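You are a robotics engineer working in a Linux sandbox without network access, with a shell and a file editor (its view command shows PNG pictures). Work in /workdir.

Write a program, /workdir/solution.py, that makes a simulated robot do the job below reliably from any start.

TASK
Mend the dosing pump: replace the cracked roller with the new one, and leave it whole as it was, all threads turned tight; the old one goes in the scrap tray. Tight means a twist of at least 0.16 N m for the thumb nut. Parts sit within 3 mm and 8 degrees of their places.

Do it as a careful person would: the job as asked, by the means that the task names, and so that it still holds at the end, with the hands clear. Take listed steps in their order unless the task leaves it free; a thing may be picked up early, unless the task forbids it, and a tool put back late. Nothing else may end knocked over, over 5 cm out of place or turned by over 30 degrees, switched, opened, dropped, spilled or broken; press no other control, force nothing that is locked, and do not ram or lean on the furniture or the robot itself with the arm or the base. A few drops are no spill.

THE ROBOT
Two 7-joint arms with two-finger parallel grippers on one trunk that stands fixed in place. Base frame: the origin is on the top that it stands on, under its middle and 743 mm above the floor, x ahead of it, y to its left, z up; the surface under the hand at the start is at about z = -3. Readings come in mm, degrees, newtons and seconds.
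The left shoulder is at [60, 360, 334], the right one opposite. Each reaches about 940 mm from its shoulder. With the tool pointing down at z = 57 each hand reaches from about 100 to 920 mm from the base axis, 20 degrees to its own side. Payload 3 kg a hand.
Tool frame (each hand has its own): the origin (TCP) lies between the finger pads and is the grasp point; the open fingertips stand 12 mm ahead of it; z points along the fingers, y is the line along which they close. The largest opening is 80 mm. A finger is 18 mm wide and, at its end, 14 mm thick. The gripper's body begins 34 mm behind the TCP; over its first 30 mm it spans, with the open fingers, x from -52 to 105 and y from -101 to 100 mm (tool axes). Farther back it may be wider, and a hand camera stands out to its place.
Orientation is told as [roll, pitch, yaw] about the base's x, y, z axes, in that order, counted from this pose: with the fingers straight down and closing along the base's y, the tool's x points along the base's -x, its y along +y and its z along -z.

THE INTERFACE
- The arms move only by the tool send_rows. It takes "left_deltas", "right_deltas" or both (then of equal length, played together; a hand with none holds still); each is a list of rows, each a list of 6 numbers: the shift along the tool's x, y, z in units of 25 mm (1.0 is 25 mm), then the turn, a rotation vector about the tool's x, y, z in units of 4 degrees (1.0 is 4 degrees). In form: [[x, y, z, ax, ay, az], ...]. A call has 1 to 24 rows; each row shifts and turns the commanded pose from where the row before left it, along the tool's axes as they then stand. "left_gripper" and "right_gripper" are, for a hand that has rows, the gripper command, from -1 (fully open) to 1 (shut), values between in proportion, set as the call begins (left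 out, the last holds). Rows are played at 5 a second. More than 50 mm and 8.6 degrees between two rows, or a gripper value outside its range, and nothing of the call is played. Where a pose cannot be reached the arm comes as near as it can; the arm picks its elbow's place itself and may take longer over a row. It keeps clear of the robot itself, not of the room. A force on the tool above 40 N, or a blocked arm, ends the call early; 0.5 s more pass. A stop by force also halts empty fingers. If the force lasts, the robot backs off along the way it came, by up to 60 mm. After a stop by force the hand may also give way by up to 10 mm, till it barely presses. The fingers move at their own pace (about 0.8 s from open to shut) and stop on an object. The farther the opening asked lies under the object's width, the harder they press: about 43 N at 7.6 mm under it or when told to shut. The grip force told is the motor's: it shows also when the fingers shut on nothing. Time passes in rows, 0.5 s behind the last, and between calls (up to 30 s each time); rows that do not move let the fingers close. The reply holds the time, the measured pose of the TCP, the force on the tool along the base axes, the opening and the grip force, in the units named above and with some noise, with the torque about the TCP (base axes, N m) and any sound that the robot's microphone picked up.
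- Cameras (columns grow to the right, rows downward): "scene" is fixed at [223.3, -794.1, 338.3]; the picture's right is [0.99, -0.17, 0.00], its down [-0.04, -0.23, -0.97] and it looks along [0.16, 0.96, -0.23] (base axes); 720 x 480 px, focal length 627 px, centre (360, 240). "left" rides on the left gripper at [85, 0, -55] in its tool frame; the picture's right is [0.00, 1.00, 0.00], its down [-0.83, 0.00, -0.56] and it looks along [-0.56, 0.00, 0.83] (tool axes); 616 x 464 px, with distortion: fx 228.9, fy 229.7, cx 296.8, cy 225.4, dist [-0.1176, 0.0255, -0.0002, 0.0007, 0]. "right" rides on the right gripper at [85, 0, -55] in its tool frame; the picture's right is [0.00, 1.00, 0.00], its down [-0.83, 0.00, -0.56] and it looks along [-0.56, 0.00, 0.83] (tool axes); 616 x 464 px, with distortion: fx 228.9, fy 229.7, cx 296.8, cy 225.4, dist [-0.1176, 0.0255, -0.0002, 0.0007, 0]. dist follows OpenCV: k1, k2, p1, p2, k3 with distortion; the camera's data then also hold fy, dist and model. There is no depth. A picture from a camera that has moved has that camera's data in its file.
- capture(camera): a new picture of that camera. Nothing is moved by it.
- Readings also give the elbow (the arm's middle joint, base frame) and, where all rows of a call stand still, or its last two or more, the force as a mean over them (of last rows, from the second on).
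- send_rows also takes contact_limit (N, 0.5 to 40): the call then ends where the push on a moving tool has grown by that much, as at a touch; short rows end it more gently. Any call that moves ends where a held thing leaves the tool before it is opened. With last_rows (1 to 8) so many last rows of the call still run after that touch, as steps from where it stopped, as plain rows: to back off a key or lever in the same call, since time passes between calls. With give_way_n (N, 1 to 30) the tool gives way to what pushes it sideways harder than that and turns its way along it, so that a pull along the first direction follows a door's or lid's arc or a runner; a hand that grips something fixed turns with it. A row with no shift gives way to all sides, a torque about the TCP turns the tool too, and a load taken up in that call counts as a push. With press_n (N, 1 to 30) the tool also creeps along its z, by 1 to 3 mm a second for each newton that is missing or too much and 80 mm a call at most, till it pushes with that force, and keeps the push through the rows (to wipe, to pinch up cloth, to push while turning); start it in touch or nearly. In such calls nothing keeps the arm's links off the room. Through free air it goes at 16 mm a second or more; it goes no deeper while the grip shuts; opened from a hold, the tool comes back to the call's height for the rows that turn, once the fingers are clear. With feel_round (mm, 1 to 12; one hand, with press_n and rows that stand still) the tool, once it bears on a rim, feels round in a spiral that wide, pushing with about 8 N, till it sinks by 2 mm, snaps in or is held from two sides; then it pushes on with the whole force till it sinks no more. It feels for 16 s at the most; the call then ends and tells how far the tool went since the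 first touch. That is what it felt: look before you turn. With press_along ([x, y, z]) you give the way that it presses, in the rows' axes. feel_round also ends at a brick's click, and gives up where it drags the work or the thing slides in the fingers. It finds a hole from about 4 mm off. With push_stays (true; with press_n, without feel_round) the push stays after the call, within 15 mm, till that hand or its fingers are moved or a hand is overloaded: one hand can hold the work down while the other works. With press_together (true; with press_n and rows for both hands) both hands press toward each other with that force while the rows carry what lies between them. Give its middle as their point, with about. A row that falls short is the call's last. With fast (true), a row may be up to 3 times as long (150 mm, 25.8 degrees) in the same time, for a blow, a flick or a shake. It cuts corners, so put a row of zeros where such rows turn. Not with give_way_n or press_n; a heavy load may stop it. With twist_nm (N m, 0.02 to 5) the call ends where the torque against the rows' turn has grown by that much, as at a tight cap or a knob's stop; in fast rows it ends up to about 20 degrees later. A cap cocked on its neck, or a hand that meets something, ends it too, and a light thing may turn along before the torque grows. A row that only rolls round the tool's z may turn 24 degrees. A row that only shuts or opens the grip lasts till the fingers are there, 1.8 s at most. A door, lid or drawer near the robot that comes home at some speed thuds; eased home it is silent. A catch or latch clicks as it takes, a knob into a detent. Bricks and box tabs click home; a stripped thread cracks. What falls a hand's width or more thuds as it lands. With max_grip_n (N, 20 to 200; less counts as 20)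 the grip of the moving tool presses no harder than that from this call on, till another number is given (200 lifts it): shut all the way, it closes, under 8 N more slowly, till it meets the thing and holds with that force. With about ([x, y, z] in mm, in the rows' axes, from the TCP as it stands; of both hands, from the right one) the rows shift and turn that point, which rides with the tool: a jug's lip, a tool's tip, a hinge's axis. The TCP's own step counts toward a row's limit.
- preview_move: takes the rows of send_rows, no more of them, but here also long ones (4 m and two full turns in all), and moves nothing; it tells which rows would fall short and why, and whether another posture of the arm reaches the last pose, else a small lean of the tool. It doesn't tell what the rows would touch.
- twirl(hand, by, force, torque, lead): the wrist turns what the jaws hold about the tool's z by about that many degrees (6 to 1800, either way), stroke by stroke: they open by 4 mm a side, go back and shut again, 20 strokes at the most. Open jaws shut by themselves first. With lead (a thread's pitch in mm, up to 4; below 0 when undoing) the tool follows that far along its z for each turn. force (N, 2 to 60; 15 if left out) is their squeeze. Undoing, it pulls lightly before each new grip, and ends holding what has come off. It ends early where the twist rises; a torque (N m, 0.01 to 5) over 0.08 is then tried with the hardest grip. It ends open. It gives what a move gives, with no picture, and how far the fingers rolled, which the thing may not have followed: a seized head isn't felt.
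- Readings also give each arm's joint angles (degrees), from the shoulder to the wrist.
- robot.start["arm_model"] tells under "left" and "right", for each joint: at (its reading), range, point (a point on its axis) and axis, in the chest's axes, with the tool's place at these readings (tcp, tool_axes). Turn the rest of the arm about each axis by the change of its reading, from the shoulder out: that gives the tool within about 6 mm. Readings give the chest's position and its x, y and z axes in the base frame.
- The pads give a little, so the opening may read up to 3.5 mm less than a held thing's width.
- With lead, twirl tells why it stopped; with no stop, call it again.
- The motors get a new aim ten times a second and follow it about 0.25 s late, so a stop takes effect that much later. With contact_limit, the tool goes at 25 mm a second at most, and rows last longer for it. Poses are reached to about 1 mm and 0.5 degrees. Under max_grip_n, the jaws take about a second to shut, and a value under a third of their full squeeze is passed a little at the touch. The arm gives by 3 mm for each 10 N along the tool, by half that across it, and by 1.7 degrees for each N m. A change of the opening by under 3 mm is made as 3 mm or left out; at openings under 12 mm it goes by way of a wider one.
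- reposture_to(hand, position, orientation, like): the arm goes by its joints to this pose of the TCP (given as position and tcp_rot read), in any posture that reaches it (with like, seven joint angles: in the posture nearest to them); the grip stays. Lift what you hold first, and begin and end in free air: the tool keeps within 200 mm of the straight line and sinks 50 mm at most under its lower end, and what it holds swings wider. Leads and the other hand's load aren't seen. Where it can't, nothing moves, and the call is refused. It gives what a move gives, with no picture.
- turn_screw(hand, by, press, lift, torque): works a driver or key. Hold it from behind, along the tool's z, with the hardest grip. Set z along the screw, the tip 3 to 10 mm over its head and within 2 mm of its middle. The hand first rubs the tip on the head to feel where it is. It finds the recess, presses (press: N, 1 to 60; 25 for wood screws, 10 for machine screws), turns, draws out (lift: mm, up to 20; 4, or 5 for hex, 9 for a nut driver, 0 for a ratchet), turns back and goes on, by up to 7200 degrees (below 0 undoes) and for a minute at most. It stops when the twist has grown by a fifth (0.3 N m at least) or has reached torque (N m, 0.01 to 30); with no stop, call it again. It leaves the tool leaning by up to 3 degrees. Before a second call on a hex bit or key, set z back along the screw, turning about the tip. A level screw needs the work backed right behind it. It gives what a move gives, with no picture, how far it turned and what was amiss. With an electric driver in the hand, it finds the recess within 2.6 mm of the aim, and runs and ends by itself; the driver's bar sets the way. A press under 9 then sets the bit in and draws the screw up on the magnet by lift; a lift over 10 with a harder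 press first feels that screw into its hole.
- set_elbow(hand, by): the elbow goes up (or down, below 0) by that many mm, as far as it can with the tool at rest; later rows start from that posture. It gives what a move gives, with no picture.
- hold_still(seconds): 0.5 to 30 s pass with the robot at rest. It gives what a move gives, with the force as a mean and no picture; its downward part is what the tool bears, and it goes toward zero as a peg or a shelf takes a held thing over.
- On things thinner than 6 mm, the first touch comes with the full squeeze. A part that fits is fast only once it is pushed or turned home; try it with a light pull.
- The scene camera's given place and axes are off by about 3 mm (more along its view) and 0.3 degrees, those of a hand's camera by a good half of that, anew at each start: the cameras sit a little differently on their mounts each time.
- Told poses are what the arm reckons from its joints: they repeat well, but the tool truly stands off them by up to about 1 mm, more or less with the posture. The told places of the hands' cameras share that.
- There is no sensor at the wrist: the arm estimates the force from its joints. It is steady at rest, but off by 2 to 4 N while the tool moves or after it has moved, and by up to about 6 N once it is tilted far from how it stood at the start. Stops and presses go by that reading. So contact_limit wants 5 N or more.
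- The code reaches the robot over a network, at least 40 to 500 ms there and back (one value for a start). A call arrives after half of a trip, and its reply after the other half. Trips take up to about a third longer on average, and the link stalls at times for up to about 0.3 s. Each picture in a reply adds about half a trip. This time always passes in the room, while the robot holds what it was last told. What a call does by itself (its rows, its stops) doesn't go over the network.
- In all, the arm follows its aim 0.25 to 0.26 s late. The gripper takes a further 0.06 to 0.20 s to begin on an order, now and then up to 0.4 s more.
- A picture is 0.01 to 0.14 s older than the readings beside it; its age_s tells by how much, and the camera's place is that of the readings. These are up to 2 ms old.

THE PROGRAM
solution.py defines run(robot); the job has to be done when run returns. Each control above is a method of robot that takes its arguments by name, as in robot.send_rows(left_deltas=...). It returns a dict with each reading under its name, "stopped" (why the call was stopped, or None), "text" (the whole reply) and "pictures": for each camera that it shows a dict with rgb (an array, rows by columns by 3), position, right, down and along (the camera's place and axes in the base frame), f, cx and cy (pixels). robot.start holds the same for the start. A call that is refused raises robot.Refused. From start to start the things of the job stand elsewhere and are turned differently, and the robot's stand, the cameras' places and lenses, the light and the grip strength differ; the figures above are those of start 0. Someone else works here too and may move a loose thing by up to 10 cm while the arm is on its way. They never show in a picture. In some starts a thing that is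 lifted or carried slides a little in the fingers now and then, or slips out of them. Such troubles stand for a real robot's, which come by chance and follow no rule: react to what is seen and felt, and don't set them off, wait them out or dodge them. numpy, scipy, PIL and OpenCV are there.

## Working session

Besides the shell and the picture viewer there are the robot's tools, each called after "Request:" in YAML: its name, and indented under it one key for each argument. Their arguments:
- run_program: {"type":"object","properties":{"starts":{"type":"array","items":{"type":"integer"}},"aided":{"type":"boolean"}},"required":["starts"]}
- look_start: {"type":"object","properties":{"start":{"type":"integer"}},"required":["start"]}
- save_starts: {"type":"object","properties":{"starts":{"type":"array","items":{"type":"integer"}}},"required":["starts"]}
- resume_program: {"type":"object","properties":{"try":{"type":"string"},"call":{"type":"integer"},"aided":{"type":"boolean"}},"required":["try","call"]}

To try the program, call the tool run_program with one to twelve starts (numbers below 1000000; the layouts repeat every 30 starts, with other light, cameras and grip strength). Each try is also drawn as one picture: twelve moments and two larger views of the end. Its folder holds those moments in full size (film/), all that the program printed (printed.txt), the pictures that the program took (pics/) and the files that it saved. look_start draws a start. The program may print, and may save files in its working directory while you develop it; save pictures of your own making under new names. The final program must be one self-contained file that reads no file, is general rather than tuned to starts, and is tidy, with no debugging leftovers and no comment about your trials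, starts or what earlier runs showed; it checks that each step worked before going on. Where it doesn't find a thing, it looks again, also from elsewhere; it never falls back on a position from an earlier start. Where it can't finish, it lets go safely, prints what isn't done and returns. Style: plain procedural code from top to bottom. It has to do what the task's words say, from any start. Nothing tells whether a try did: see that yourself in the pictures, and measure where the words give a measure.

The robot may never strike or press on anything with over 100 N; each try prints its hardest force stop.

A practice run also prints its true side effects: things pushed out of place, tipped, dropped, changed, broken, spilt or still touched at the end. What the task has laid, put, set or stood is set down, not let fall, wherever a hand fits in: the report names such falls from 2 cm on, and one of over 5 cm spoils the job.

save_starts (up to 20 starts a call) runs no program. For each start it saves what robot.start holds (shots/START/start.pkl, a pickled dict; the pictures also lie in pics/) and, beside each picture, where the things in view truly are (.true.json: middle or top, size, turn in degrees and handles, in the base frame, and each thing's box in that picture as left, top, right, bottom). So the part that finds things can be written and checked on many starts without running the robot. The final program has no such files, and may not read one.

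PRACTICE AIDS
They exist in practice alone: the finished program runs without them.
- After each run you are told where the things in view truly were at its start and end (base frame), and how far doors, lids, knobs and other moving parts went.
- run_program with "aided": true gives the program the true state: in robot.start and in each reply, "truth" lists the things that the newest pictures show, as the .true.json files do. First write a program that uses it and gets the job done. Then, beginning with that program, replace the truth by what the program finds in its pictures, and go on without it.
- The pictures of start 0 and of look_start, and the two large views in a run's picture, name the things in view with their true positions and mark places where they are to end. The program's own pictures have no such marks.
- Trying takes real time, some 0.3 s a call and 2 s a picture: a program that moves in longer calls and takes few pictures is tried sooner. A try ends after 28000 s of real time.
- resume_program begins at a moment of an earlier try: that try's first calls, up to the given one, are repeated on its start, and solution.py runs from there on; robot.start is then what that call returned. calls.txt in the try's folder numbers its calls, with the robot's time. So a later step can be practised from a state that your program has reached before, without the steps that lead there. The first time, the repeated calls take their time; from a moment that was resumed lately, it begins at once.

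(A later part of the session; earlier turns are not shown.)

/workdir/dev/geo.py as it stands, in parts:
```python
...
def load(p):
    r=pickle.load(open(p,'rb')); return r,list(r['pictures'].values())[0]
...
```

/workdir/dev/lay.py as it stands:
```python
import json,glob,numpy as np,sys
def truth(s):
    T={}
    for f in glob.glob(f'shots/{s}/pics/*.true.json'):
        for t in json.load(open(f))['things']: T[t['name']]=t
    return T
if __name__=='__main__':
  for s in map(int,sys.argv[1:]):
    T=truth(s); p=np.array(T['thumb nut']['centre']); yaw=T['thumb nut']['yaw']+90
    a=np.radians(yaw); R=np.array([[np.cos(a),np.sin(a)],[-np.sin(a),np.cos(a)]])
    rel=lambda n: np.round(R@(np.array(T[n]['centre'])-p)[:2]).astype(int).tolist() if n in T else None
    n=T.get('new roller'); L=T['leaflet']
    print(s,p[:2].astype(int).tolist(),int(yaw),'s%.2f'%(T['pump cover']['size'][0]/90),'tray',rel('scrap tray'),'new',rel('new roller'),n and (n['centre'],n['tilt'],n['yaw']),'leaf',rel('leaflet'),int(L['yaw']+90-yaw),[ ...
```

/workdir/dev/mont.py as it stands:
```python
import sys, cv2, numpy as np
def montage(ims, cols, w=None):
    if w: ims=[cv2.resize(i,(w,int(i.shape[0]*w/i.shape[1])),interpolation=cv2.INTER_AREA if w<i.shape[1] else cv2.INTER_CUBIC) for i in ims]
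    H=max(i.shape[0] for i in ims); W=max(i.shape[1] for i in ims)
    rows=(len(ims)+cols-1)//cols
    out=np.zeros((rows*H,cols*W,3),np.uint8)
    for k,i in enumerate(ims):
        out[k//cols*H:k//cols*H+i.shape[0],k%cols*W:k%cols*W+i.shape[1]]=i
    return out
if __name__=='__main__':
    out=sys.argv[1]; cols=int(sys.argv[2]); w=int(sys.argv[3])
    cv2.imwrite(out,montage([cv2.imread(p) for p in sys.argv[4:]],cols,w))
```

```bash
cd /workdir/dev; python - <<'EOF'
import json,glob,numpy as np
for s in range(40):
    T={}
    for f in glob.glob(f'/workdir/shots/{s}/pics/*.true.json'):
        d=json.load(open(f))
        for t in (d if isinstance(d,list) else d.get('things',d)): T[t['name']]=t
    n=T.get('new roller'); c=T['pump cover']['centre']
    if n:
        p=np.array(n['centre'])
        print(s,'pump',c[:2],'rL %.0f'%np.hypot(c[0]-60,c[1]-360),'new',p[:2],'tilt',n['tilt'],'rL %.0f rR %.0f'%(np.hypot(p[0]-60,p[1]-360),np.hypot(p[0]-60,p[1]+360)),'rel',p[:2]-c[:2],'tray',T['scrap']['top'][:2] if 'scrap' in T else None)
    else: print(s,'pump',c[:2],'no new')
EOF
grep -n "preview" runs/028_start18/log.txt | sed -n '1,12p' | cut -c1-250; python - <<'EOF'
import pickle
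R=pickle.load(open('/workdir/runs/028_start18/rec.pkl','rb'))
t=[r['text'] for n,r in R if n=='preview_move']
print(len(t))
for x in t[8:14]: print(x[:600]); print()
EOF
```

```text
0 pump [362.0, 101.0] rL 398 new [164.  62.] tilt 0 rL 316 rR 435 rel [-198.  -39.] tray [341.0, -178.0]
1 pump [367.0, 90.0] rL 409 new [257. 141.] tilt 0 rL 295 rR 538 rel [-110.   51.] tray None
2 pump [309.0, 25.0] rL 417 new [392.  70.] tilt 90 rL 441 rR 543 rel [83. 45.] tray [282.0, -253.0]
3 pump [324.0, 55.0] rL 403 new [371. 185.] tilt 0 rL 357 rR 627 rel [ 47. 130.] tray [292.0, -223.0]
4 pump [338.0, 65.0] rL 405 new [398. 304.] tilt 0 rL 343 rR 745 rel [ 60. 239.] tray [347.0, -215.0]
5 pump [320.0, 12.0] rL 434 new [329. 138.] tilt 0 rL 349 rR 566 rel [  9. 126.] tray [289.0, -266.0]
6 pump [332.0, 105.0] rL 373 new [274. 348.] tilt 0 rL 214 rR 740 rel [-58. 243.] tray [298.0, -173.0]
7 pump [282.0, 62.0] rL 372 new [236. 335.] tilt 0 rL 178 rR 717 rel [-46. 273.] tray [307.0, -217.0]
8 pump [328.0, 111.0] rL 366 new [459. 396.] tilt 0 rL 401 rR 855 rel [131. 285.] tray [317.0, -169.0]
9 pump [375.0, 73.0] rL 426 new [462. -73.] tilt 0 rL 591 rR 494 rel [  87. -146.] tray [359.0, -207.0]
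10 pump [363.0, -27.0] no new
11 pump [284.0, 96.0] rL 346 new [401. 151.] tilt 0 rL 400 rR 614 rel [117.  55.] tray [276.0, -184.0]
12 pump [274.0, 118.0] rL 323 new [147. 118.] tilt 0 rL 257 rR 486 rel [-127.    0.] tray [290.0, -162.0]
13 pump [358.0, 134.0] rL 374 new [216. 103.] tilt 0 rL 301 rR 489 rel [-142.  -31.] tray [342.0, -146.0]
14 pump [343.0, -1.0] rL 459 new [362. 312.] tilt 0 rL 306 rR 737 rel [ 19. 313.] tray [312.0, -279.0]
15 pump [317.0, 59.0] rL 396 new [267. -36.] tilt 18 rL 447 rR 384 rel [-50. -95.] tray [305.0, -221.0]
16 pump [306.0, -18.0] rL 451 new [214. 145.] tilt 0 rL 264 rR 528 rel [-92. 163.] tray None
17 pump [343.0, 115.0] rL 374 new [265. 188.] tilt 0 rL 268 rR 585 rel [-78.  73.] tray None
18 pump [252.0, 132.0] rL 298 new [214. 258.] tilt 0 rL 185 rR 637 rel [-38. 126.] tray [283.0, -146.0]
19 pump [363.0, 14.0] rL 460 new [287. 298.] tilt 0 rL 235 rR 696 rel [-76. 284.] tray [396.0, -264.0]
20 pump [311.0, 141.0] rL 333 new [325. 277.] tilt 0 rL 278 rR 690 rel [ 14. 136.] tray [316.0, -139.0]
21 pump [337.0, -9.0] rL 461 new [357. 271.] tilt 0 rL 310 rR 697 rel [ 20. 280.] tray [364.0, -288.0]
22 pump [355.0, 137.0] rL 370 new [194.  64.] tilt 0 rL 325 rR 445 rel [-161.  -73.] tray [358.0, -143.0]
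23 pump [357.0, 51.0] rL 429 new [236. 189.] tilt 0 rL 245 rR 577 rel [-121.  138.] tray [363.0, -229.0]
24 pump [327.0, 82.0] rL 385 new [430.  99.] tilt 0 rL 453 rR 590 rel [103.  17.] tray [336.0, -198.0]
25 pump [305.0, 97.0] rL 359 new [400. 166.] tilt 0 rL 391 rR 626 rel [95. 69.] tray [296.0, -183.0]
26 pump [300.0, 75.0] rL 373 new [332. 253.] tilt 0 rL 292 rR 671 rel [ 32. 178.] tray [287.0, -205.0]
27 pump [313.0, 111.0] rL 355 new [388.   2.] tilt 0 rL 486 rR 488 rel [  75. -109.] tray [317.0, -169.0]
28 pump [262.0, -46.0] no new
29 pump [271.0, 97.0] rL 337 new [335. -75.] tilt 0 rL 515 rR 396 rel [  64. -172.] tray None
30 pump [362.0, 101.0] rL 398 new [164.  63.] tilt 0 rL 315 rR 436 rel [-198.  -38.] tray [341.0, -178.0]
31 pump [367.0, 90.0] rL 409 new [257. 141.] tilt 0 rL 295 rR 538 rel [-110.   51.] tray [356.0, -190.0]
32 pump [309.0, 25.0] rL 417 new [392.  70.] tilt 90 rL 441 rR 543 rel [83. 45.] tray [282.0, -253.0]
33 pump [324.0, 55.0] rL 403 new [371. 185.] tilt 0 rL 357 rR 627 rel [ 47. 130.] tray None
34 pump [338.0, 65.0] rL 405 new [398. 304.] tilt 0 rL 343 rR 745 rel [ 60. 239.] tray None
35 pump [320.0, 12.0] rL 434 new [328. 138.] tilt 0 rL 348 rR 566 rel [  8. 126.] tray [289.0, -266.0]
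36 pump [332.0, 105.0] rL 373 new [274. 348.] tilt 0 rL 214 rR 740 rel [-58. 243.] tray [298.0, -173.0]
37 pump [282.0, 62.0] rL 372 new [236. 335.] tilt 0 rL 178 rR 717 rel [-46. 273.] tray [307.0, -217.0]
38 pump [328.0, 111.0] rL 366 new [459. 396.] tilt 0 rL 401 rR 855 rel [131. 285.] tray [317.0, -169.0]
39 pump [375.0, 73.0] rL 426 new [462. -73.] tilt 0 rL 591 rR 494 rel [  87. -146.] tray [359.0, -207.0]
181:    . preview 13 left hand would fall short: row 8, 9, 10, 11, 12, 13 (row 8: the arm would meet the robot's body; short by 44.0 mm and 0.0 degrees
302:        . preview 7 left hand would fall short: row 6, 7 (row 6: joint 4 at its end (1 is at the shoulder); short by 33.0 mm and 0.0 degrees; no clear
303:        . preview 7 left hand would fall short: row 6, 7 (row 6: joint 4 at its end (1 is at the shoulder); short by 27.0 mm and 0.0 degrees; no clear
304:        . preview 6 left hand would fall short: row 1, 4, 5, 6 (row 1: joint 4 at its end (1 is at the shoulder); short by 16.0 mm and 7.0 degrees; no
305:        . preview 7 left hand would fall short: row 2, 3, 4, 6, 7 (row 2: joint 4 at its end (1 is at the shoulder); short by 5.0 mm and 6.0 degrees; 
306:        . preview 6 left hand would fall short: row 4, 5, 6 (row 4: the arm would meet the robot's body; short by 21.0 mm and 0.0 degrees; no clear po
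307:        . preview 6 left hand would fall short: row 1, 4, 5, 6 (row 1: joint 4 at its end (1 is at the shoulder); short by 4.0 mm and 2.0 degrees; no 
308:        . preview 6 left hand would fall short: row 1, 4, 5, 6 (row 1: joint 4 at its end (1 is at the shoulder); short by 19.0 mm and 8.0 degrees; no
309:        . preview 7 left hand would fall short: row 2, 3, 6, 7 (row 2: joint 4 at its end (1 is at the shoulder); short by 4.0 mm and 3.0 degrees; no 
310:        . preview 7 left hand would fall short: row 2, 6, 7 (row 2: joint 1, 4 at its end (1 is at the shoulder); short by 4.0 mm and 4.0 degrees; no 
311:        . preview 8 left hand would fall short: row 3, 4, 5, 7, 8 (row 3: joint 4 at its end (1 is at the shoulder); short by 8.0 mm and 11.0 degrees;
312:        . preview 7 left hand would fall short: row 2, 3, 4, 6, 7 (row 2: joint 4 at its end (1 is at the shoulder); short by 6.0 mm and 6.0 degrees; 
719
left hand would fall short: row 2, 3, 4, 6, 7 (row 2: joint 4 at its end (1 is at the shoulder); short by 5.0 mm and 6.0 degrees; no clear posture reaches the last pose from here; it does with the tool turned by [-4.0, 14.0, 4.0] degrees about the base axes)

left hand would fall short: row 4, 5, 6 (row 4: the arm would meet the robot's body; short by 21.0 mm and 0.0 degrees; no clear posture reaches the last pose from here; it does with the tool turned by [-10.0, 10.0, 4.0] degrees about the base axes)

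left hand would fall short: row 1, 4, 5, 6 (row 1: joint 4 at its end (1 is at the shoulder); short by 4.0 mm and 2.0 degrees; no clear posture reaches the last pose from here; it does with the tool turned by [-10.0, 10.0, 4.0] degrees about the base axes)

left hand would fall short: row 1, 4, 5, 6 (row 1: joint 4 at its end (1 is at the shoulder); short by 19.0 mm and 8.0 degrees; no clear posture reaches the last pose from here; it does with the tool turned by [-4.0, 14.0, 3.0] degrees about the base axes)

left hand would fall short: row 2, 3, 6, 7 (row 2: joint 4 at its end (1 is at the shoulder); short by 4.0 mm and 3.0 degrees; no clear posture reaches the last pose from here; it does with the tool turned by [-7.0, 13.0, 4.0] degrees about the base axes)

left hand would fall short: row 2, 6, 7 (row 2: joint 1, 4 at its end (1 is at the shoulder); short by 4.0 mm and 4.0 degrees; no clear posture reaches the last pose from here; it does with the tool turned by [-4.0, 14.0, 4.0] degrees about the base axes)
```

View /workdir/runs/028_start18/film.png

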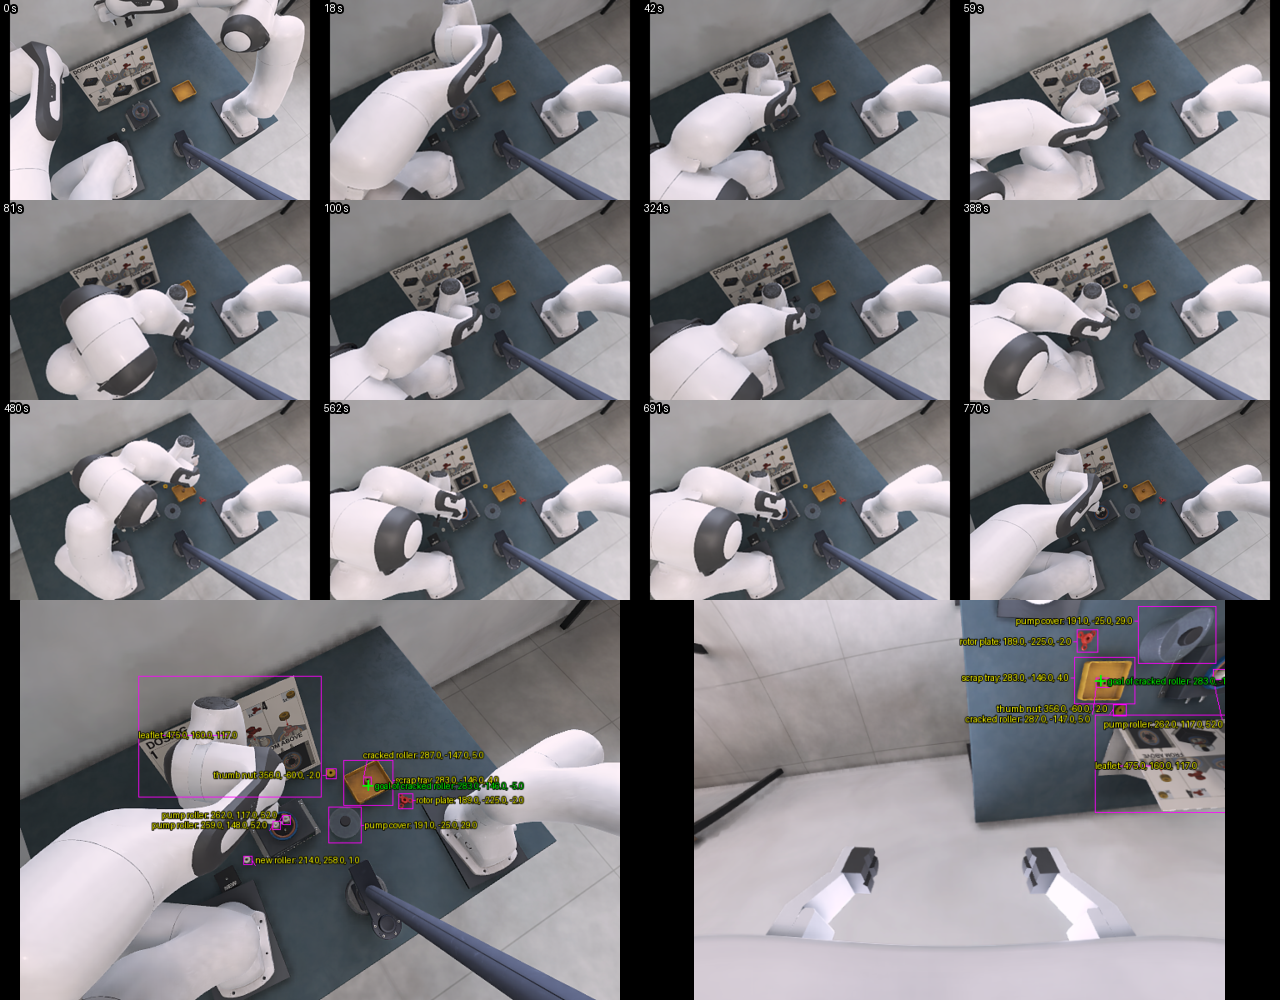

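```bash
cd /workdir/dev; grep -n -B22 -A10 "held off" runs/028_start18/log.txt | head -60 | cut -c1-220; python - <<'EOF'
import pickle
s=pickle.load(open('/workdir/shots/0/start.pkl','rb'))
for h in ('left','right'):
    m=s['arm_model'][h]
    print(h,[ (j['range']) for j in m['joints']] if 'joints' in m else m)
EOF
grep -h "< sight_knob" runs/028_start*/log.txt
```

```text
192-  . pic 19 call 128
193-  . 129 409s send_ 4  [264.1, 44.7, 100.8] [0.2, 20.0, -33.1]  F [1.0, 1.0, -1.0] w 33.6   
194-  . pic 20 call 130
195-  . 131 410s send_ 2  [300.6, 99.6, 101.2] [-0.2, 20.0, -33.2]  F [0.0, 0.0, -0.0] w 33.6   
196-  . pic 21 call 132
197-  > note_seat cracked roller [234.8, 128.9, 52.1] 0 7.68 
198-  < note_seat None EST cracked roller [234.8, 128.9, 52.1] err [0.8, -1.1, 0.1] truetilt 0
199-> scrap_cracked_roller @136
200-  > pick_up cracked roller @136
201-    . 133 412s send_ 1 {'left_gripper': np.float64(0.21216363636363633)} [300.5, 99.2, 100.8] [0.0, 20.0, -33.2]  F [1.0, 1.0, -0.0] w 30.6   
202-    > choose_grip cracked roller 
203-    < choose_grip [[0.0, 0.0, 1.0],[[234.8, 128.9, 64.1],7.68,0]] 
204-    . 134 413s send_ 1  [300.8, 100.0, 111.9] [0.0, 20.0, -33.2]  F [1.0, 2.0, -2.0] w 30.6   
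205-    . 135 415s send_ 7  [232.9, 130.3, 111.6] [-0.2, 0.0, 8.0] q[95.0, -19.0, -56.0] F [1.0, -2.0, -0.0] w 30.6   
206-    . 136 416s send_ 1  [233.0, 130.2, 106.0] [-0.2, 0.1, 8.0] q[96.0, -17.0, -57.0] F [2.0, 0.0, 0.0] w 30.6   
207-    . 137 417s send_ 1  [233.0, 130.2, 97.7] [-0.2, 0.1, 8.0] q[99.0, -14.0, -59.0] F [-0.0, 0.0, -0.0] w 30.6   
208-    . 138 418s send_ 1  [234.6, 129.2, 97.8] [0.2, -0.2, 7.4] q[99.0, -13.0, -59.0] F [-1.0, 1.0, -0.0] w 30.6   
209-    . 139 421s send_ 12 {'contact_limit': 7} [234.4, 129.8, 70.1] [0.2, -0.3, 7.4] q[136.0, -2.0, -91.0] F [-0.0, 1.0, 0.0] w 30.6   
210-    . 140 422s send_ 1  [234.3, 129.7, 70.1] [0.2, -0.3, 7.4] q[136.0, -2.0, -91.0] F [-0.0, 1.0, 0.0] w 30.6   
211-    . 141 423s send_ 3  [234.3, 129.8, 70.1] [0.2, -0.3, 7.4] q[136.0, -2.0, -91.0] F [-0.0, 1.0, 0.0] w 30.6   
212-    . 142 424s send_ 3  [234.3, 129.8, 70.1] [0.2, -0.3, 7.5] q[136.0, -2.0, -91.0] F [-0.0, 1.0, 0.0] w 30.6   
213-    . 143 425s send_ 3  [234.3, 129.7, 70.1] [0.2, -0.3, 7.4] q[136.0, -2.0, -91.0] F [-0.0, 1.0, 0.0] w 30.6   
214:    !! TROUBLE the arm is held off its aim
215:  !! TROUBLE the arm is held off its aim
216-> draw_back @147
217-  . 144 427s send_ 6  [234.6, 129.1, 100.1] [0.2, -0.2, 7.4] q[104.0, -17.0, -66.0] F [1.0, 2.0, -1.0] w 30.6   
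218-> scrap_cracked_roller @148
219-  > pick_up cracked roller @148
220-    . 145 428s send_ 1 {'left_gripper': np.float64(0.21216363636363633)} [234.6, 129.1, 99.9] [0.2, -0.2, 7.4] q[104.0, -17.0, -66.0] F [1.0, 2.0, -1.0] w 30.6   
221-    > choose_grip cracked roller 
222-    < choose_grip [[0.0, 0.0, 1.0],[[234.8, 128.9, 64.1],7.68,0]] 
223-    > straighten_arm 
224-      . 146 430s send_ 8  [235.5, 130.1, 349.6] [-0.1, -0.2, 7.5]  F [0.0, -1.0, -2.0] w 30.6   
225-      . 147 432s send_ 4  [331.8, 29.7, 348.9] [0.2, 0.2, 0.2] q[109.0, -36.0, -51.0] F [0.0, 0.0, 1.0] w 30.6   
left {'at': [2.07, -24.22, 4.66, 136.13, 2.02, 67.95, 5.5], 'range': [[-164.0, 164.0], [-99.0, 99.0], [-164.0, 164.0], [6.0, 174.0], [-164.0, 164.0], [-33.0, 179.0], [-209.0, 119.0]], 'point': [[60.0, 360.0, 0.0], [60.0, 360.0, 0.0], [-69.6, 364.7, 288.2], [5.1, 355.3, 322.0], [390.0, 314.8, 254.8], [390.0, 314.8, 254.8], [477.7, 306.4, 147.9]], 'axis': [[0.0, 0.0, -1.0], [0.0362, 0.9993, 0.0], [0.41, -0.0148, -0.912], [0.1102, 0.9934, 0.0334], [-0.9231, 0.0898, 0.374], [0.0971, 0.9953, 0.0007], [-0.0016, -0.0005, 1.0]], 'slides': [False, False, False, False, False, False, False], 'tcp': [477.9, 306.4, 47.9], 'tool_axes': [[-1.0, 0.0013, -0.0016], [0.0013, 1.0, 0.0006], [0.0016, 0.0005, -1.0]]}
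right {'at': [20.76, -1.47, 4.51, 116.26, 0.12, 65.29, 25.26], 'range': [[-164.0, 164.0], [-99.0, 99.0], [-164.0, 164.0], [6.0, 174.0], [-164.0, 164.0], [-33.0, 179.0], [-209.0, 119.0]], 'point': [[60.0, -360.0, 0.0], [60.0, -360.0, 0.0], [52.4, -362.9, 315.9], [127.0, -327.7, 318.0], [473.6, -164.2, 231.9], [473.6, -164.2, 231.9], [553.1, -126.8, 124.8]], 'axis': [[0.0, 0.0, 1.0], [-0.3545, 0.9351, 0.0], [-0.0241, -0.0091, 0.9997], [-0.4269, 0.9043, -0.002], [0.8213, 0.3868, -0.4194], [-0.4262, 0.9046, -0.0002], [-0.0012, -0.0008, -1.0]], 'slides': [False, False, False, False, False, False, False], 'tcp': [552.9, -126.9, 24.8], 'tool_axes': [[-1.0, 0.0006, 0.0012], [0.0006, 1.0, -0.0008], [-0.0012, -0.0008, -1.0]]}
< sight_knob None EST cover [362.9, -27.4, 106.3] err [-0.1, -0.4, -0.0] truetilt 0 scale 0.942 table -8.6 cam [-1.5, 1.0, 1.0]
< sight_knob None EST cover [252.0, 131.4, 107.3] err [-0.0, -0.6, -1.0] truetilt 0 scale 0.952 table -8.8 cam [1.0, -0.5, -1.9]
< sight_knob None EST cover [308.5, 25.1, 110.4] err [-0.5, 0.1, 0.1] truetilt 0 scale 0.943 table -4.6 cam [3.6, 0.5, -3.5]
< sight_knob None EST cover [282.1, 62.4, 110.4] err [0.1, 0.4, -1.0] truetilt 0 scale 0.946 table -5.1 cam [0.0, 1.0, 2.4]
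```

```bash
cd /workdir/dev; sed -n 226,250p runs/028_start18/log.txt | cut -c1-220; python - <<'EOF'
import pickle
R=pickle.load(open('/workdir/runs/028_start18/rec.pkl','rb'))
for n,r in R:
    if n!='preview_move' and n!='capture' and 414<r['clock']<455: print(n,r['clock'],r['left_position'],r['left_joint angles'],r['left_elbow'])
EOF
```

```text
      . 148 434s repos 0 {'hand': 'left', 'position': [330.0, 30.0, 350.0], 'orientation': [0, 0, 0], 'like': [50, -10, 0, 130, 0, 60, 50]} [330.4, 29.9, 349.9] [0.1, -0.2, -0.1]  F [-0.0, 2.0, -0.0] w 30.6   
    . 149 436s send_ 4  [234.6, 129.2, 349.5] [-0.4, -0.1, 7.8]  F [0.0, 1.0, -0.0] w 30.6   
    . 150 438s send_ 7  [233.2, 128.7, 106.4] [0.0, 0.2, 7.8] q[13.0, -16.0, 53.0] F [0.0, 1.0, -0.0] w 30.6   
    . 151 439s send_ 1  [233.3, 128.7, 98.7] [-0.1, 0.2, 7.8] q[11.0, -13.0, 54.0] F [-0.0, 1.0, 0.0] w 30.6   
    . 152 440s send_ 1  [235.2, 129.1, 97.4] [-0.1, 0.2, 7.8] q[11.0, -12.0, 54.0] F [-1.0, -0.0, 0.0] w 30.6   
    . 153 441s send_ 1  [235.1, 128.5, 99.1] [0.3, -0.2, 7.8] q[10.0, -13.0, 54.0] F [-1.0, 0.0, -1.0] w 30.6   
    . 154 442s send_ 1  [233.8, 129.0, 97.1] [-0.1, 0.1, 7.3] q[11.0, -12.0, 54.0] F [-1.0, -0.0, 0.0] w 30.6   
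    . 155 445s send_ 12 {'contact_limit': 7} [234.2, 128.8, 63.9] [-0.2, 0.1, 7.3] q[-64.0, -4.0, 127.0] F [1.0, 2.0, 0.0] w 30.6   
    . 156 446s send_ 1  [234.2, 128.9, 63.9] [-0.2, 0.0, 7.3] q[-64.0, -4.0, 127.0] F [1.0, 2.0, 0.0] w 30.6   
    . 157 446s send_ 1  [234.8, 128.6, 63.8] [-0.2, 0.1, 7.8] q[-64.0, -4.0, 128.0] F [1.0, 2.0, -1.0] w 30.6   
    . 158 448s send_ 1 {'left_gripper': 1.0} [234.9, 128.7, 63.8] [-0.2, 0.1, 7.8] q[-64.0, -4.0, 128.0] F [1.0, 2.0, -1.0] w 17.8   
    . 159 449s send_ 6  [234.9, 128.9, 76.0] [0.2, -0.1, 7.8] q[-18.0, -6.0, 83.0] F [0.0, 1.0, -2.0] w 17.8   HOLD cracked roller err [0.7, 1.2, -0.7] tilt 0
    . 160 451s send_ 4  [235.0, 129.0, 96.3] [0.2, -0.1, 7.8] q[-2.0, -16.0, 70.0] F [1.0, 0.0, -2.0] w 17.8   HOLD cracked roller err [0.8, 1.1, -0.4] tilt 0
  < pick_up True 
  > look_at_tray 
    . 161 452s send_ 2  [234.3, 128.1, 123.0] [0.2, 0.0, 7.8] q[6.0, -27.0, 63.0] F [0.0, 2.0, -2.0] w 17.8   HOLD cracked roller err [0.1, 0.9, -0.7] tilt 0
    . 162 456s send_ 14  [325.8, -145.7, 123.2] [0.0, 0.2, 0.0] q[-69.0, -34.0, 130.0] F [0.0, 1.0, -0.0] w 17.8   HOLD cracked roller err [0.7, 0.7, 0.5] tilt 0
    . 163 456s send_ 1  [325.8, -145.7, 117.1] [0.0, 0.2, -0.1] q[-69.0, -34.0, 131.0] F [0.0, 1.0, 1.0] w 17.8   HOLD cracked roller err [0.7, 1.7, 0.4] tilt 1
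    . pic 22 call 164
    > find_tray [view] 
    < find_tray True 
  > set_down [[288.0, -148.1, 17.2],0,0] 
    . 165 458s send_ 2  [288.9, -148.0, 116.9] [0.0, 0.2, 0.0] q[-64.0, -33.0, 130.0] F [0.0, 1.0, -2.0] w 17.8   HOLD cracked roller err [0.8, 1.0, 1.2] tilt 0
    . 166 459s send_ 4  [288.9, -147.7, 32.1] [0.0, 0.3, 0.0] q[-72.0, -42.0, 140.0] F [0.0, 1.0, -2.0] w 17.8   HOLD cracked roller err [0.8, 1.7, 0.4] tilt 0
    . 167 462s send_ 13 {'contact_limit': 6.0} [288.3, -148.5, 17.7] [0.0, 0.2, 0.0] q[-73.0, -44.0, 142.0] F [0.0, 0.0, -1.0] w 17.8  ["stopped in row 10 (left hand): the force on the tool changed by as much as was aske
send_rows 415.2 [232.9, 130.3, 111.6] [95.3, -19.3, -56.5, 173.6, -44.0, 23.1, 89.8] [134.1, 415.1, 647.0]
send_rows 416.0 [233.0, 130.2, 106.0] [96.5, -17.1, -57.4, 173.6, -43.0, 21.0, 89.2] [135.0, 401.9, 648.9]
send_rows 416.9 [233.0, 130.2, 97.7] [98.6, -13.7, -58.9, 173.6, -41.2, 17.6, 88.1] [135.0, 382.9, 651.1]
send_rows 417.7 [234.6, 129.2, 97.8] [99.0, -13.4, -58.9, 173.2, -40.9, 18.1, 87.7] [135.0, 380.0, 650.9]
send_rows 420.8 [234.4, 129.8, 70.1] [136.0, -2.5, -90.7, 173.8, -24.9, 6.8, 77.5] [128.1, 311.0, 649.9]
send_rows 421.6 [234.3, 129.7, 70.1] [136.0, -2.5, -90.7, 173.8, -24.9, 6.8, 77.5] [128.1, 311.0, 649.9]
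send_rows 422.9 [234.3, 129.8, 70.1] [136.0, -2.5, -90.7, 173.8, -24.9, 6.8, 77.5] [128.1, 311.0, 649.9]
send_rows 424.1 [234.3, 129.8, 70.1] [136.0, -2.5, -90.7, 173.8, -24.9, 6.8, 77.5] [128.1, 311.0, 649.9]
send_rows 425.4 [234.3, 129.7, 70.1] [136.0, -2.5, -90.7, 173.8, -24.9, 6.8, 77.5] [128.1, 311.0, 649.9]
send_rows 427.2 [234.6, 129.1, 100.1] [104.4, -16.7, -66.4, 172.4, -48.2, 21.1, 92.6] [148.1, 398.9, 645.8]
send_rows 428.1 [234.6, 129.1, 99.9] [104.5, -16.7, -66.5, 172.4, -48.1, 21.1, 92.6] [147.9, 398.0, 646.0]
send_rows 430.4 [235.5, 130.1, 349.6] [93.9, -60.5, -33.5, 156.8, -29.4, 80.2, 88.8] [121.9, 596.9, 549.9]
send_rows 431.8 [331.8, 29.7, 348.9] [109.0, -35.9, -51.3, 137.0, -29.0, 70.2, 74.7] [168.1, 474.9, 619.8]
reposture_to 434.4 [330.4, 29.9, 349.9] [48.5, -21.9, 2.1, 138.9, 0.6, 62.9, 50.1] [30.1, 389.2, 658.2]
send_rows 435.8 [234.6, 129.2, 349.5] [47.8, -50.4, 4.3, 158.7, 3.6, 71.2, 57.2] [-73.1, 497.9, 599.1]
send_rows 438.2 [233.2, 128.7, 106.4] [13.0, -15.8, 52.6, 173.6, 39.0, 20.5, 35.1] [7.8, 304.8, 652.1]
send_rows 439.1 [233.3, 128.7, 98.7] [11.4, -12.7, 53.7, 173.7, 37.4, 17.3, 36.1] [25.1, 299.0, 652.9]
send_rows 439.9 [235.2, 129.1, 97.4] [10.6, -12.2, 53.8, 173.6, 36.7, 16.9, 36.1] [29.2, 298.1, 652.9]
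send_rows 440.8 [235.1, 128.5, 99.1] [10.4, -12.9, 54.4, 173.5, 36.0, 17.5, 37.1] [25.0, 298.0, 653.3]
send_rows 441.6 [233.8, 129.0, 97.1] [11.1, -12.1, 53.8, 173.7, 36.9, 16.7, 35.7] [29.0, 297.9, 652.9]
send_rows 444.7 [234.2, 128.8, 63.9] [-63.6, -4.1, 127.3, 172.5, 35.4, 5.9, 35.9] [87.1, 266.0, 645.8]
send_rows 445.6 [234.2, 128.9, 63.9] [-63.6, -4.1, 127.3, 172.5, 35.4, 5.9, 35.8] [87.1, 266.0, 645.8]
send_rows 446.4 [234.8, 128.6, 63.8] [-63.8, -4.3, 127.5, 172.3, 35.8, 6.0, 35.9] [86.1, 265.0, 644.9]
send_rows 447.5 [234.9, 128.7, 63.8] [-63.8, -4.3, 127.5, 172.3, 35.8, 6.0, 35.9] [86.1, 265.0, 644.9]
send_rows 449.4 [234.9, 128.9, 76.0] [-18.2, -6.4, 82.9, 172.7, 37.3, 10.3, 35.5] [62.2, 273.9, 649.1]
send_rows 450.8 [235.0, 129.0, 96.3] [-2.2, -16.2, 70.4, 172.1, 48.9, 20.3, 28.1] [0.9, 280.0, 644.9]
send_rows 451.9 [234.3, 128.1, 123.0] [5.6, -26.7, 63.2, 172.2, 50.8, 31.0, 27.4] [-55.0, 297.0, 633.0]
```

```bash
cd /workdir/dev; cp -r src src_bak1; grep -n "left\|right\|SHOULDER\|YAW_RANGE\|camera_error\|job.white\|table_tint" src/[a-e]*.py | cut -c1-170; cat off.py
```

```text
src/a_base.py:3:The left arm does the job, guided by its hand camera, while the right arm is parked.
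src/a_base.py:25:SHOULDER = np.array([60.0, 360.0, 0.0])
src/a_base.py:30:YAW_RANGE = (-200.0, 40.0)              # what the wrist allows
src/a_base.py:153:    upright = R[2, 2]
src/a_base.py:154:    return job.scale * max(radius * np.sqrt(max(0, 1 - upright ** 2)) - min(low * upright, high * upright)
src/b_see.py:8:    return np.diff(logs - job.white, axis=-1)
src/b_see.py:14:    job.white = logs[410:450, 100:500].mean((0, 1))
src/b_see.py:15:    job.white -= job.white.mean()
src/b_see.py:16:    job.table_tint = np.median(tints(logs[:200]), (0, 1))
src/b_see.py:22:    red, green, blue = (logs - job.white).transpose(2, 0, 1)
src/b_see.py:23:    table = ramp(np.linalg.norm(blur(tints(logs), 0.8) - job.table_tint, axis=2) / norm(job.table_tint), 0.85, 0.3)
src/b_see.py:44:    return view["position"] + view["tool"] @ job.camera_error
src/b_see.py:50:    x, y = np.clip(rays @ view["right"] / depth, -3, 3), np.clip(rays @ view["down"] / depth, -3, 3)
src/b_see.py:62:    ray = x * np.array(view["right"]) + y * np.array(view["down"]) + view["along"]
src/b_see.py:294:        right, left = max(bare[bare < -150], default=-330), min(bare[bare > 150], default=330)
src/b_see.py:296:        foot = at_height(place, job.table + 10) + (left + right) / 2 * toward(yaw + 90)
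src/b_see.py:297:        job.leaflet = [block(foot + R @ [160, 0, -100], R, [175, (left - right) / 2, 100])]
src/c_move.py:3:def measured(hand="left"):
src/c_move.py:12:    job.yaw = wrap(yaw, job.reply["left_joint angles"][6] + heading(job.p - SHOULDER))
src/c_move.py:24:        if "left the tool" in stopped or reply["left_width"] < 0.6 * part.width:
src/c_move.py:36:        ends.append(np.array([norm((p - SHOULDER)[:2]), heading(p - SHOULDER), p[2], yaw, pitch]))
src/c_move.py:40:    return [(at_height(SHOULDER + radius * toward(bearing), z), yaw, pitch)
src/c_move.py:60:        stopped = take_in(job.robot.send_rows(left_deltas=rows, **options))
src/c_move.py:91:    points = hand_points(job.reply["left_width"])
src/c_move.py:108:    return min(norm((wrist - SHOULDER)[:2]) - WRIST_RADIUS, wrist[0] - WRIST_X)
src/c_move.py:116:        level[1:1] = [(p + max(0, 430 - norm((p - SHOULDER)[:2])) * toward(heading(p - SHOULDER)), yaw, pitch)
src/c_move.py:133:    take_in(job.robot.reposture_to(hand="left", position=job.p.tolist(), orientation=[0, 0, 0],
src/c_move.py:139:    if abs(job.reply["left_joint angles"][2]) > 40 and not job.held:
src/c_move.py:149:    text = job.robot.preview_move(left_deltas=rows_through(job.p, job.R, way + asked))["text"]
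src/c_move.py:167:    take_in(job.robot.send_rows(left_deltas=[STILL] * rows, press_n=newtons))
src/c_move.py:172:    take_in(job.robot.send_rows(left_deltas=[STILL], left_gripper=1 - opening / 40))
src/c_move.py:184:def park_right_arm():
src/c_move.py:185:    p, R = measured("right")
src/c_move.py:188:    job.reply = job.robot.send_rows(right_deltas=rows_through(p, R, [(point, 0, 0) for point in way]))
src/c_move.py:194:    picture = job.robot.capture(camera="left")["pictures"]["left"]
src/c_move.py:195:    if job.white is None:
src/c_move.py:197:    return make_view(picture, measured()[1], job.reply["left_width"])
src/c_move.py:202:    lean = np.clip((420 - norm((place - SHOULDER)[:2])) / 180, 0, 1)
src/c_move.py:203:    return lean * np.clip(heading(place - SHOULDER), -60, 60), lean * 30
src/d_hand.py:9:    return np.arange(wrap(yaw, YAW_RANGE[0] + period / 2, period), YAW_RANGE[1], period)
src/d_hand.py:107:    if abs(job.reply["left_width"] - part.width * job.scale) > 3:
src/d_hand.py:127:def upright_pitch():
src/d_hand.py:128:    """The pitch of the tool at which the part in the hand stands upright."""
src/d_hand.py:150:    return abs(job.hold.pitch) + abs(upright_pitch()) < 4 and abs(job.hold.p[0]) < 2 and -3 < job.hold.p[2] - depth < 5.5
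src/d_hand.py:177:    reach = np.hypot(MAP_X - SHOULDER[0], MAP_Y - SHOULDER[1])
src/d_hand.py:190:    """Sets the held part down on the table: upright if the wrist can right it, else as it lay."""
src/d_hand.py:191:    part, wanted = job.held, upright_pitch()
src/d_hand.py:227:                yaw = wrap(part.seat_yaw + job.yaw - heading(part.R[:, 0]), np.mean(YAW_RANGE))
src/d_hand.py:230:            travel(*pose_for(point + 12 * UP, yaw, upright_pitch()))
src/d_hand.py:232:                return settle(*pose_for(point + 3 * UP, yaw, upright_pitch()))
src/e_job.py:24:    job.camera_error = np.zeros(3)
src/e_job.py:36:        job.camera_error = u[2:]
src/e_job.py:40:    if min(likes(best)) < 0.75 * SURE["dark"] or norm(job.camera_error) > 9:
src/e_job.py:41:        job.camera_error = np.zeros(3)
src/e_job.py:108:    job.reply = job.robot.twirl(hand="left", **options)
src/e_job.py:120:        raise Trouble("the thumb nut has left the stud")
src/e_job.py:298:    loaded = job.reply["left_ft_torque"][2]
src/e_job.py:300:    return loaded - job.reply["left_ft_torque"][2]
src/e_job.py:311:        if job.reply["left_width"] > nut.width * job.scale + 5:
src/e_job.py:365:                        white=None, camera_error=np.zeros(3), scale=1.0, table=0.0,
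src/e_job.py:368:    park_right_arm()
import sys,pickle,time,glob,json,numpy as np,cv2
sys.path.insert(0,'/workdir/dev')
from mont import montage
from lay import truth
for f in sorted(glob.glob('/workdir/dev/src/[a-y]_*.py')): exec(compile(open(f).read(),f,'exec'))
def reset():
    job.__dict__.clear(); job.scale=1.0; job.table=0.0; job.camera_error=np.zeros(3); job.held=None; job.tray=None; job.pins=[]; job.leaflet=[]; job.white=None; job.pump=None; job.failed_grips=[]; make_parts()
def pv(path):
    r=pickle.load(open(path,'rb')); pic=list(r['pictures'].values())[0]
    R=Rotation.from_euler('xyz',r['left_tcp_rot'],degrees=True).as_matrix()@TOOL_DOWN
    if job.white is None: learn_colours(pic)
    v=make_view(pic,R,r['left_width']); v['truth']={t['name']:t for t in r.get('truth') or []}; v['tcp']=np.array(r['left_position']); return v
def overlay(part,v,p,R,sc=3,m=14):
    a=window(part,v,p,R,m)
    if a is None: return np.zeros((10,10,3),np.uint8)
    im=cv2.resize(v['rgb'][a][...,::-1].copy(),None,fx=sc,fy=sc,interpolation=cv2.INTER_CUBIC)
    for c,_,_ in part.pieces:
        uv=(project(v,job.scale*c@R.T+p)-(a[1].start,a[0].start)+.5)*sc-.5
        cv2.polylines(im,[cv2.convexHull((uv*16).astype(np.int32))],True,(0,255,0),1,cv2.LINE_AA,4)
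    return im
def recs(run):
    return pickle.load(open(run+'/rec.pkl','rb'))
def rv(run,n,rec=None):
    rec=rec or recs(run)
    T={}
    for name,r in rec:
        for t in r.get('truth') or []: T[t['name']]=t
        if name=='capture' and r['n']==n: break
    pic=dict(r['pic'],rgb=cv2.imread(f'{run}/v{n:03d}.png')[...,::-1].copy())
    st=r['state']
    if st['white'] is None: learn_colours(pic)
    else: job.white,job.table_tint=st['white'],st['table_tint']
    job.camera_error,job.scale,job.table=st['camera_error'],st['scale'],st['table']
    v=make_view(pic,r['R'],r['width']); v['truth']=dict(T); v['tcp']=r['tcp']; return v
def crop(v,p,key='rgb',h=45,sc=3):
    u=project(v,p)[0].round().astype(int)
    im=v[key]
    im=im[...,::-1] if key=='rgb' else np.dstack([np.clip(im*255,0,255).astype(np.uint8)]*3)
    im=cv2.copyMakeBorder(np.ascontiguousarray(im),h,h,h,h,cv2.BORDER_CONSTANT)
    return cv2.resize(im[u[1]:u[1]+2*h,u[0]:u[0]+2*h],None,fx=sc,fy=sc,interpolation=cv2.INTER_CUBIC)
```

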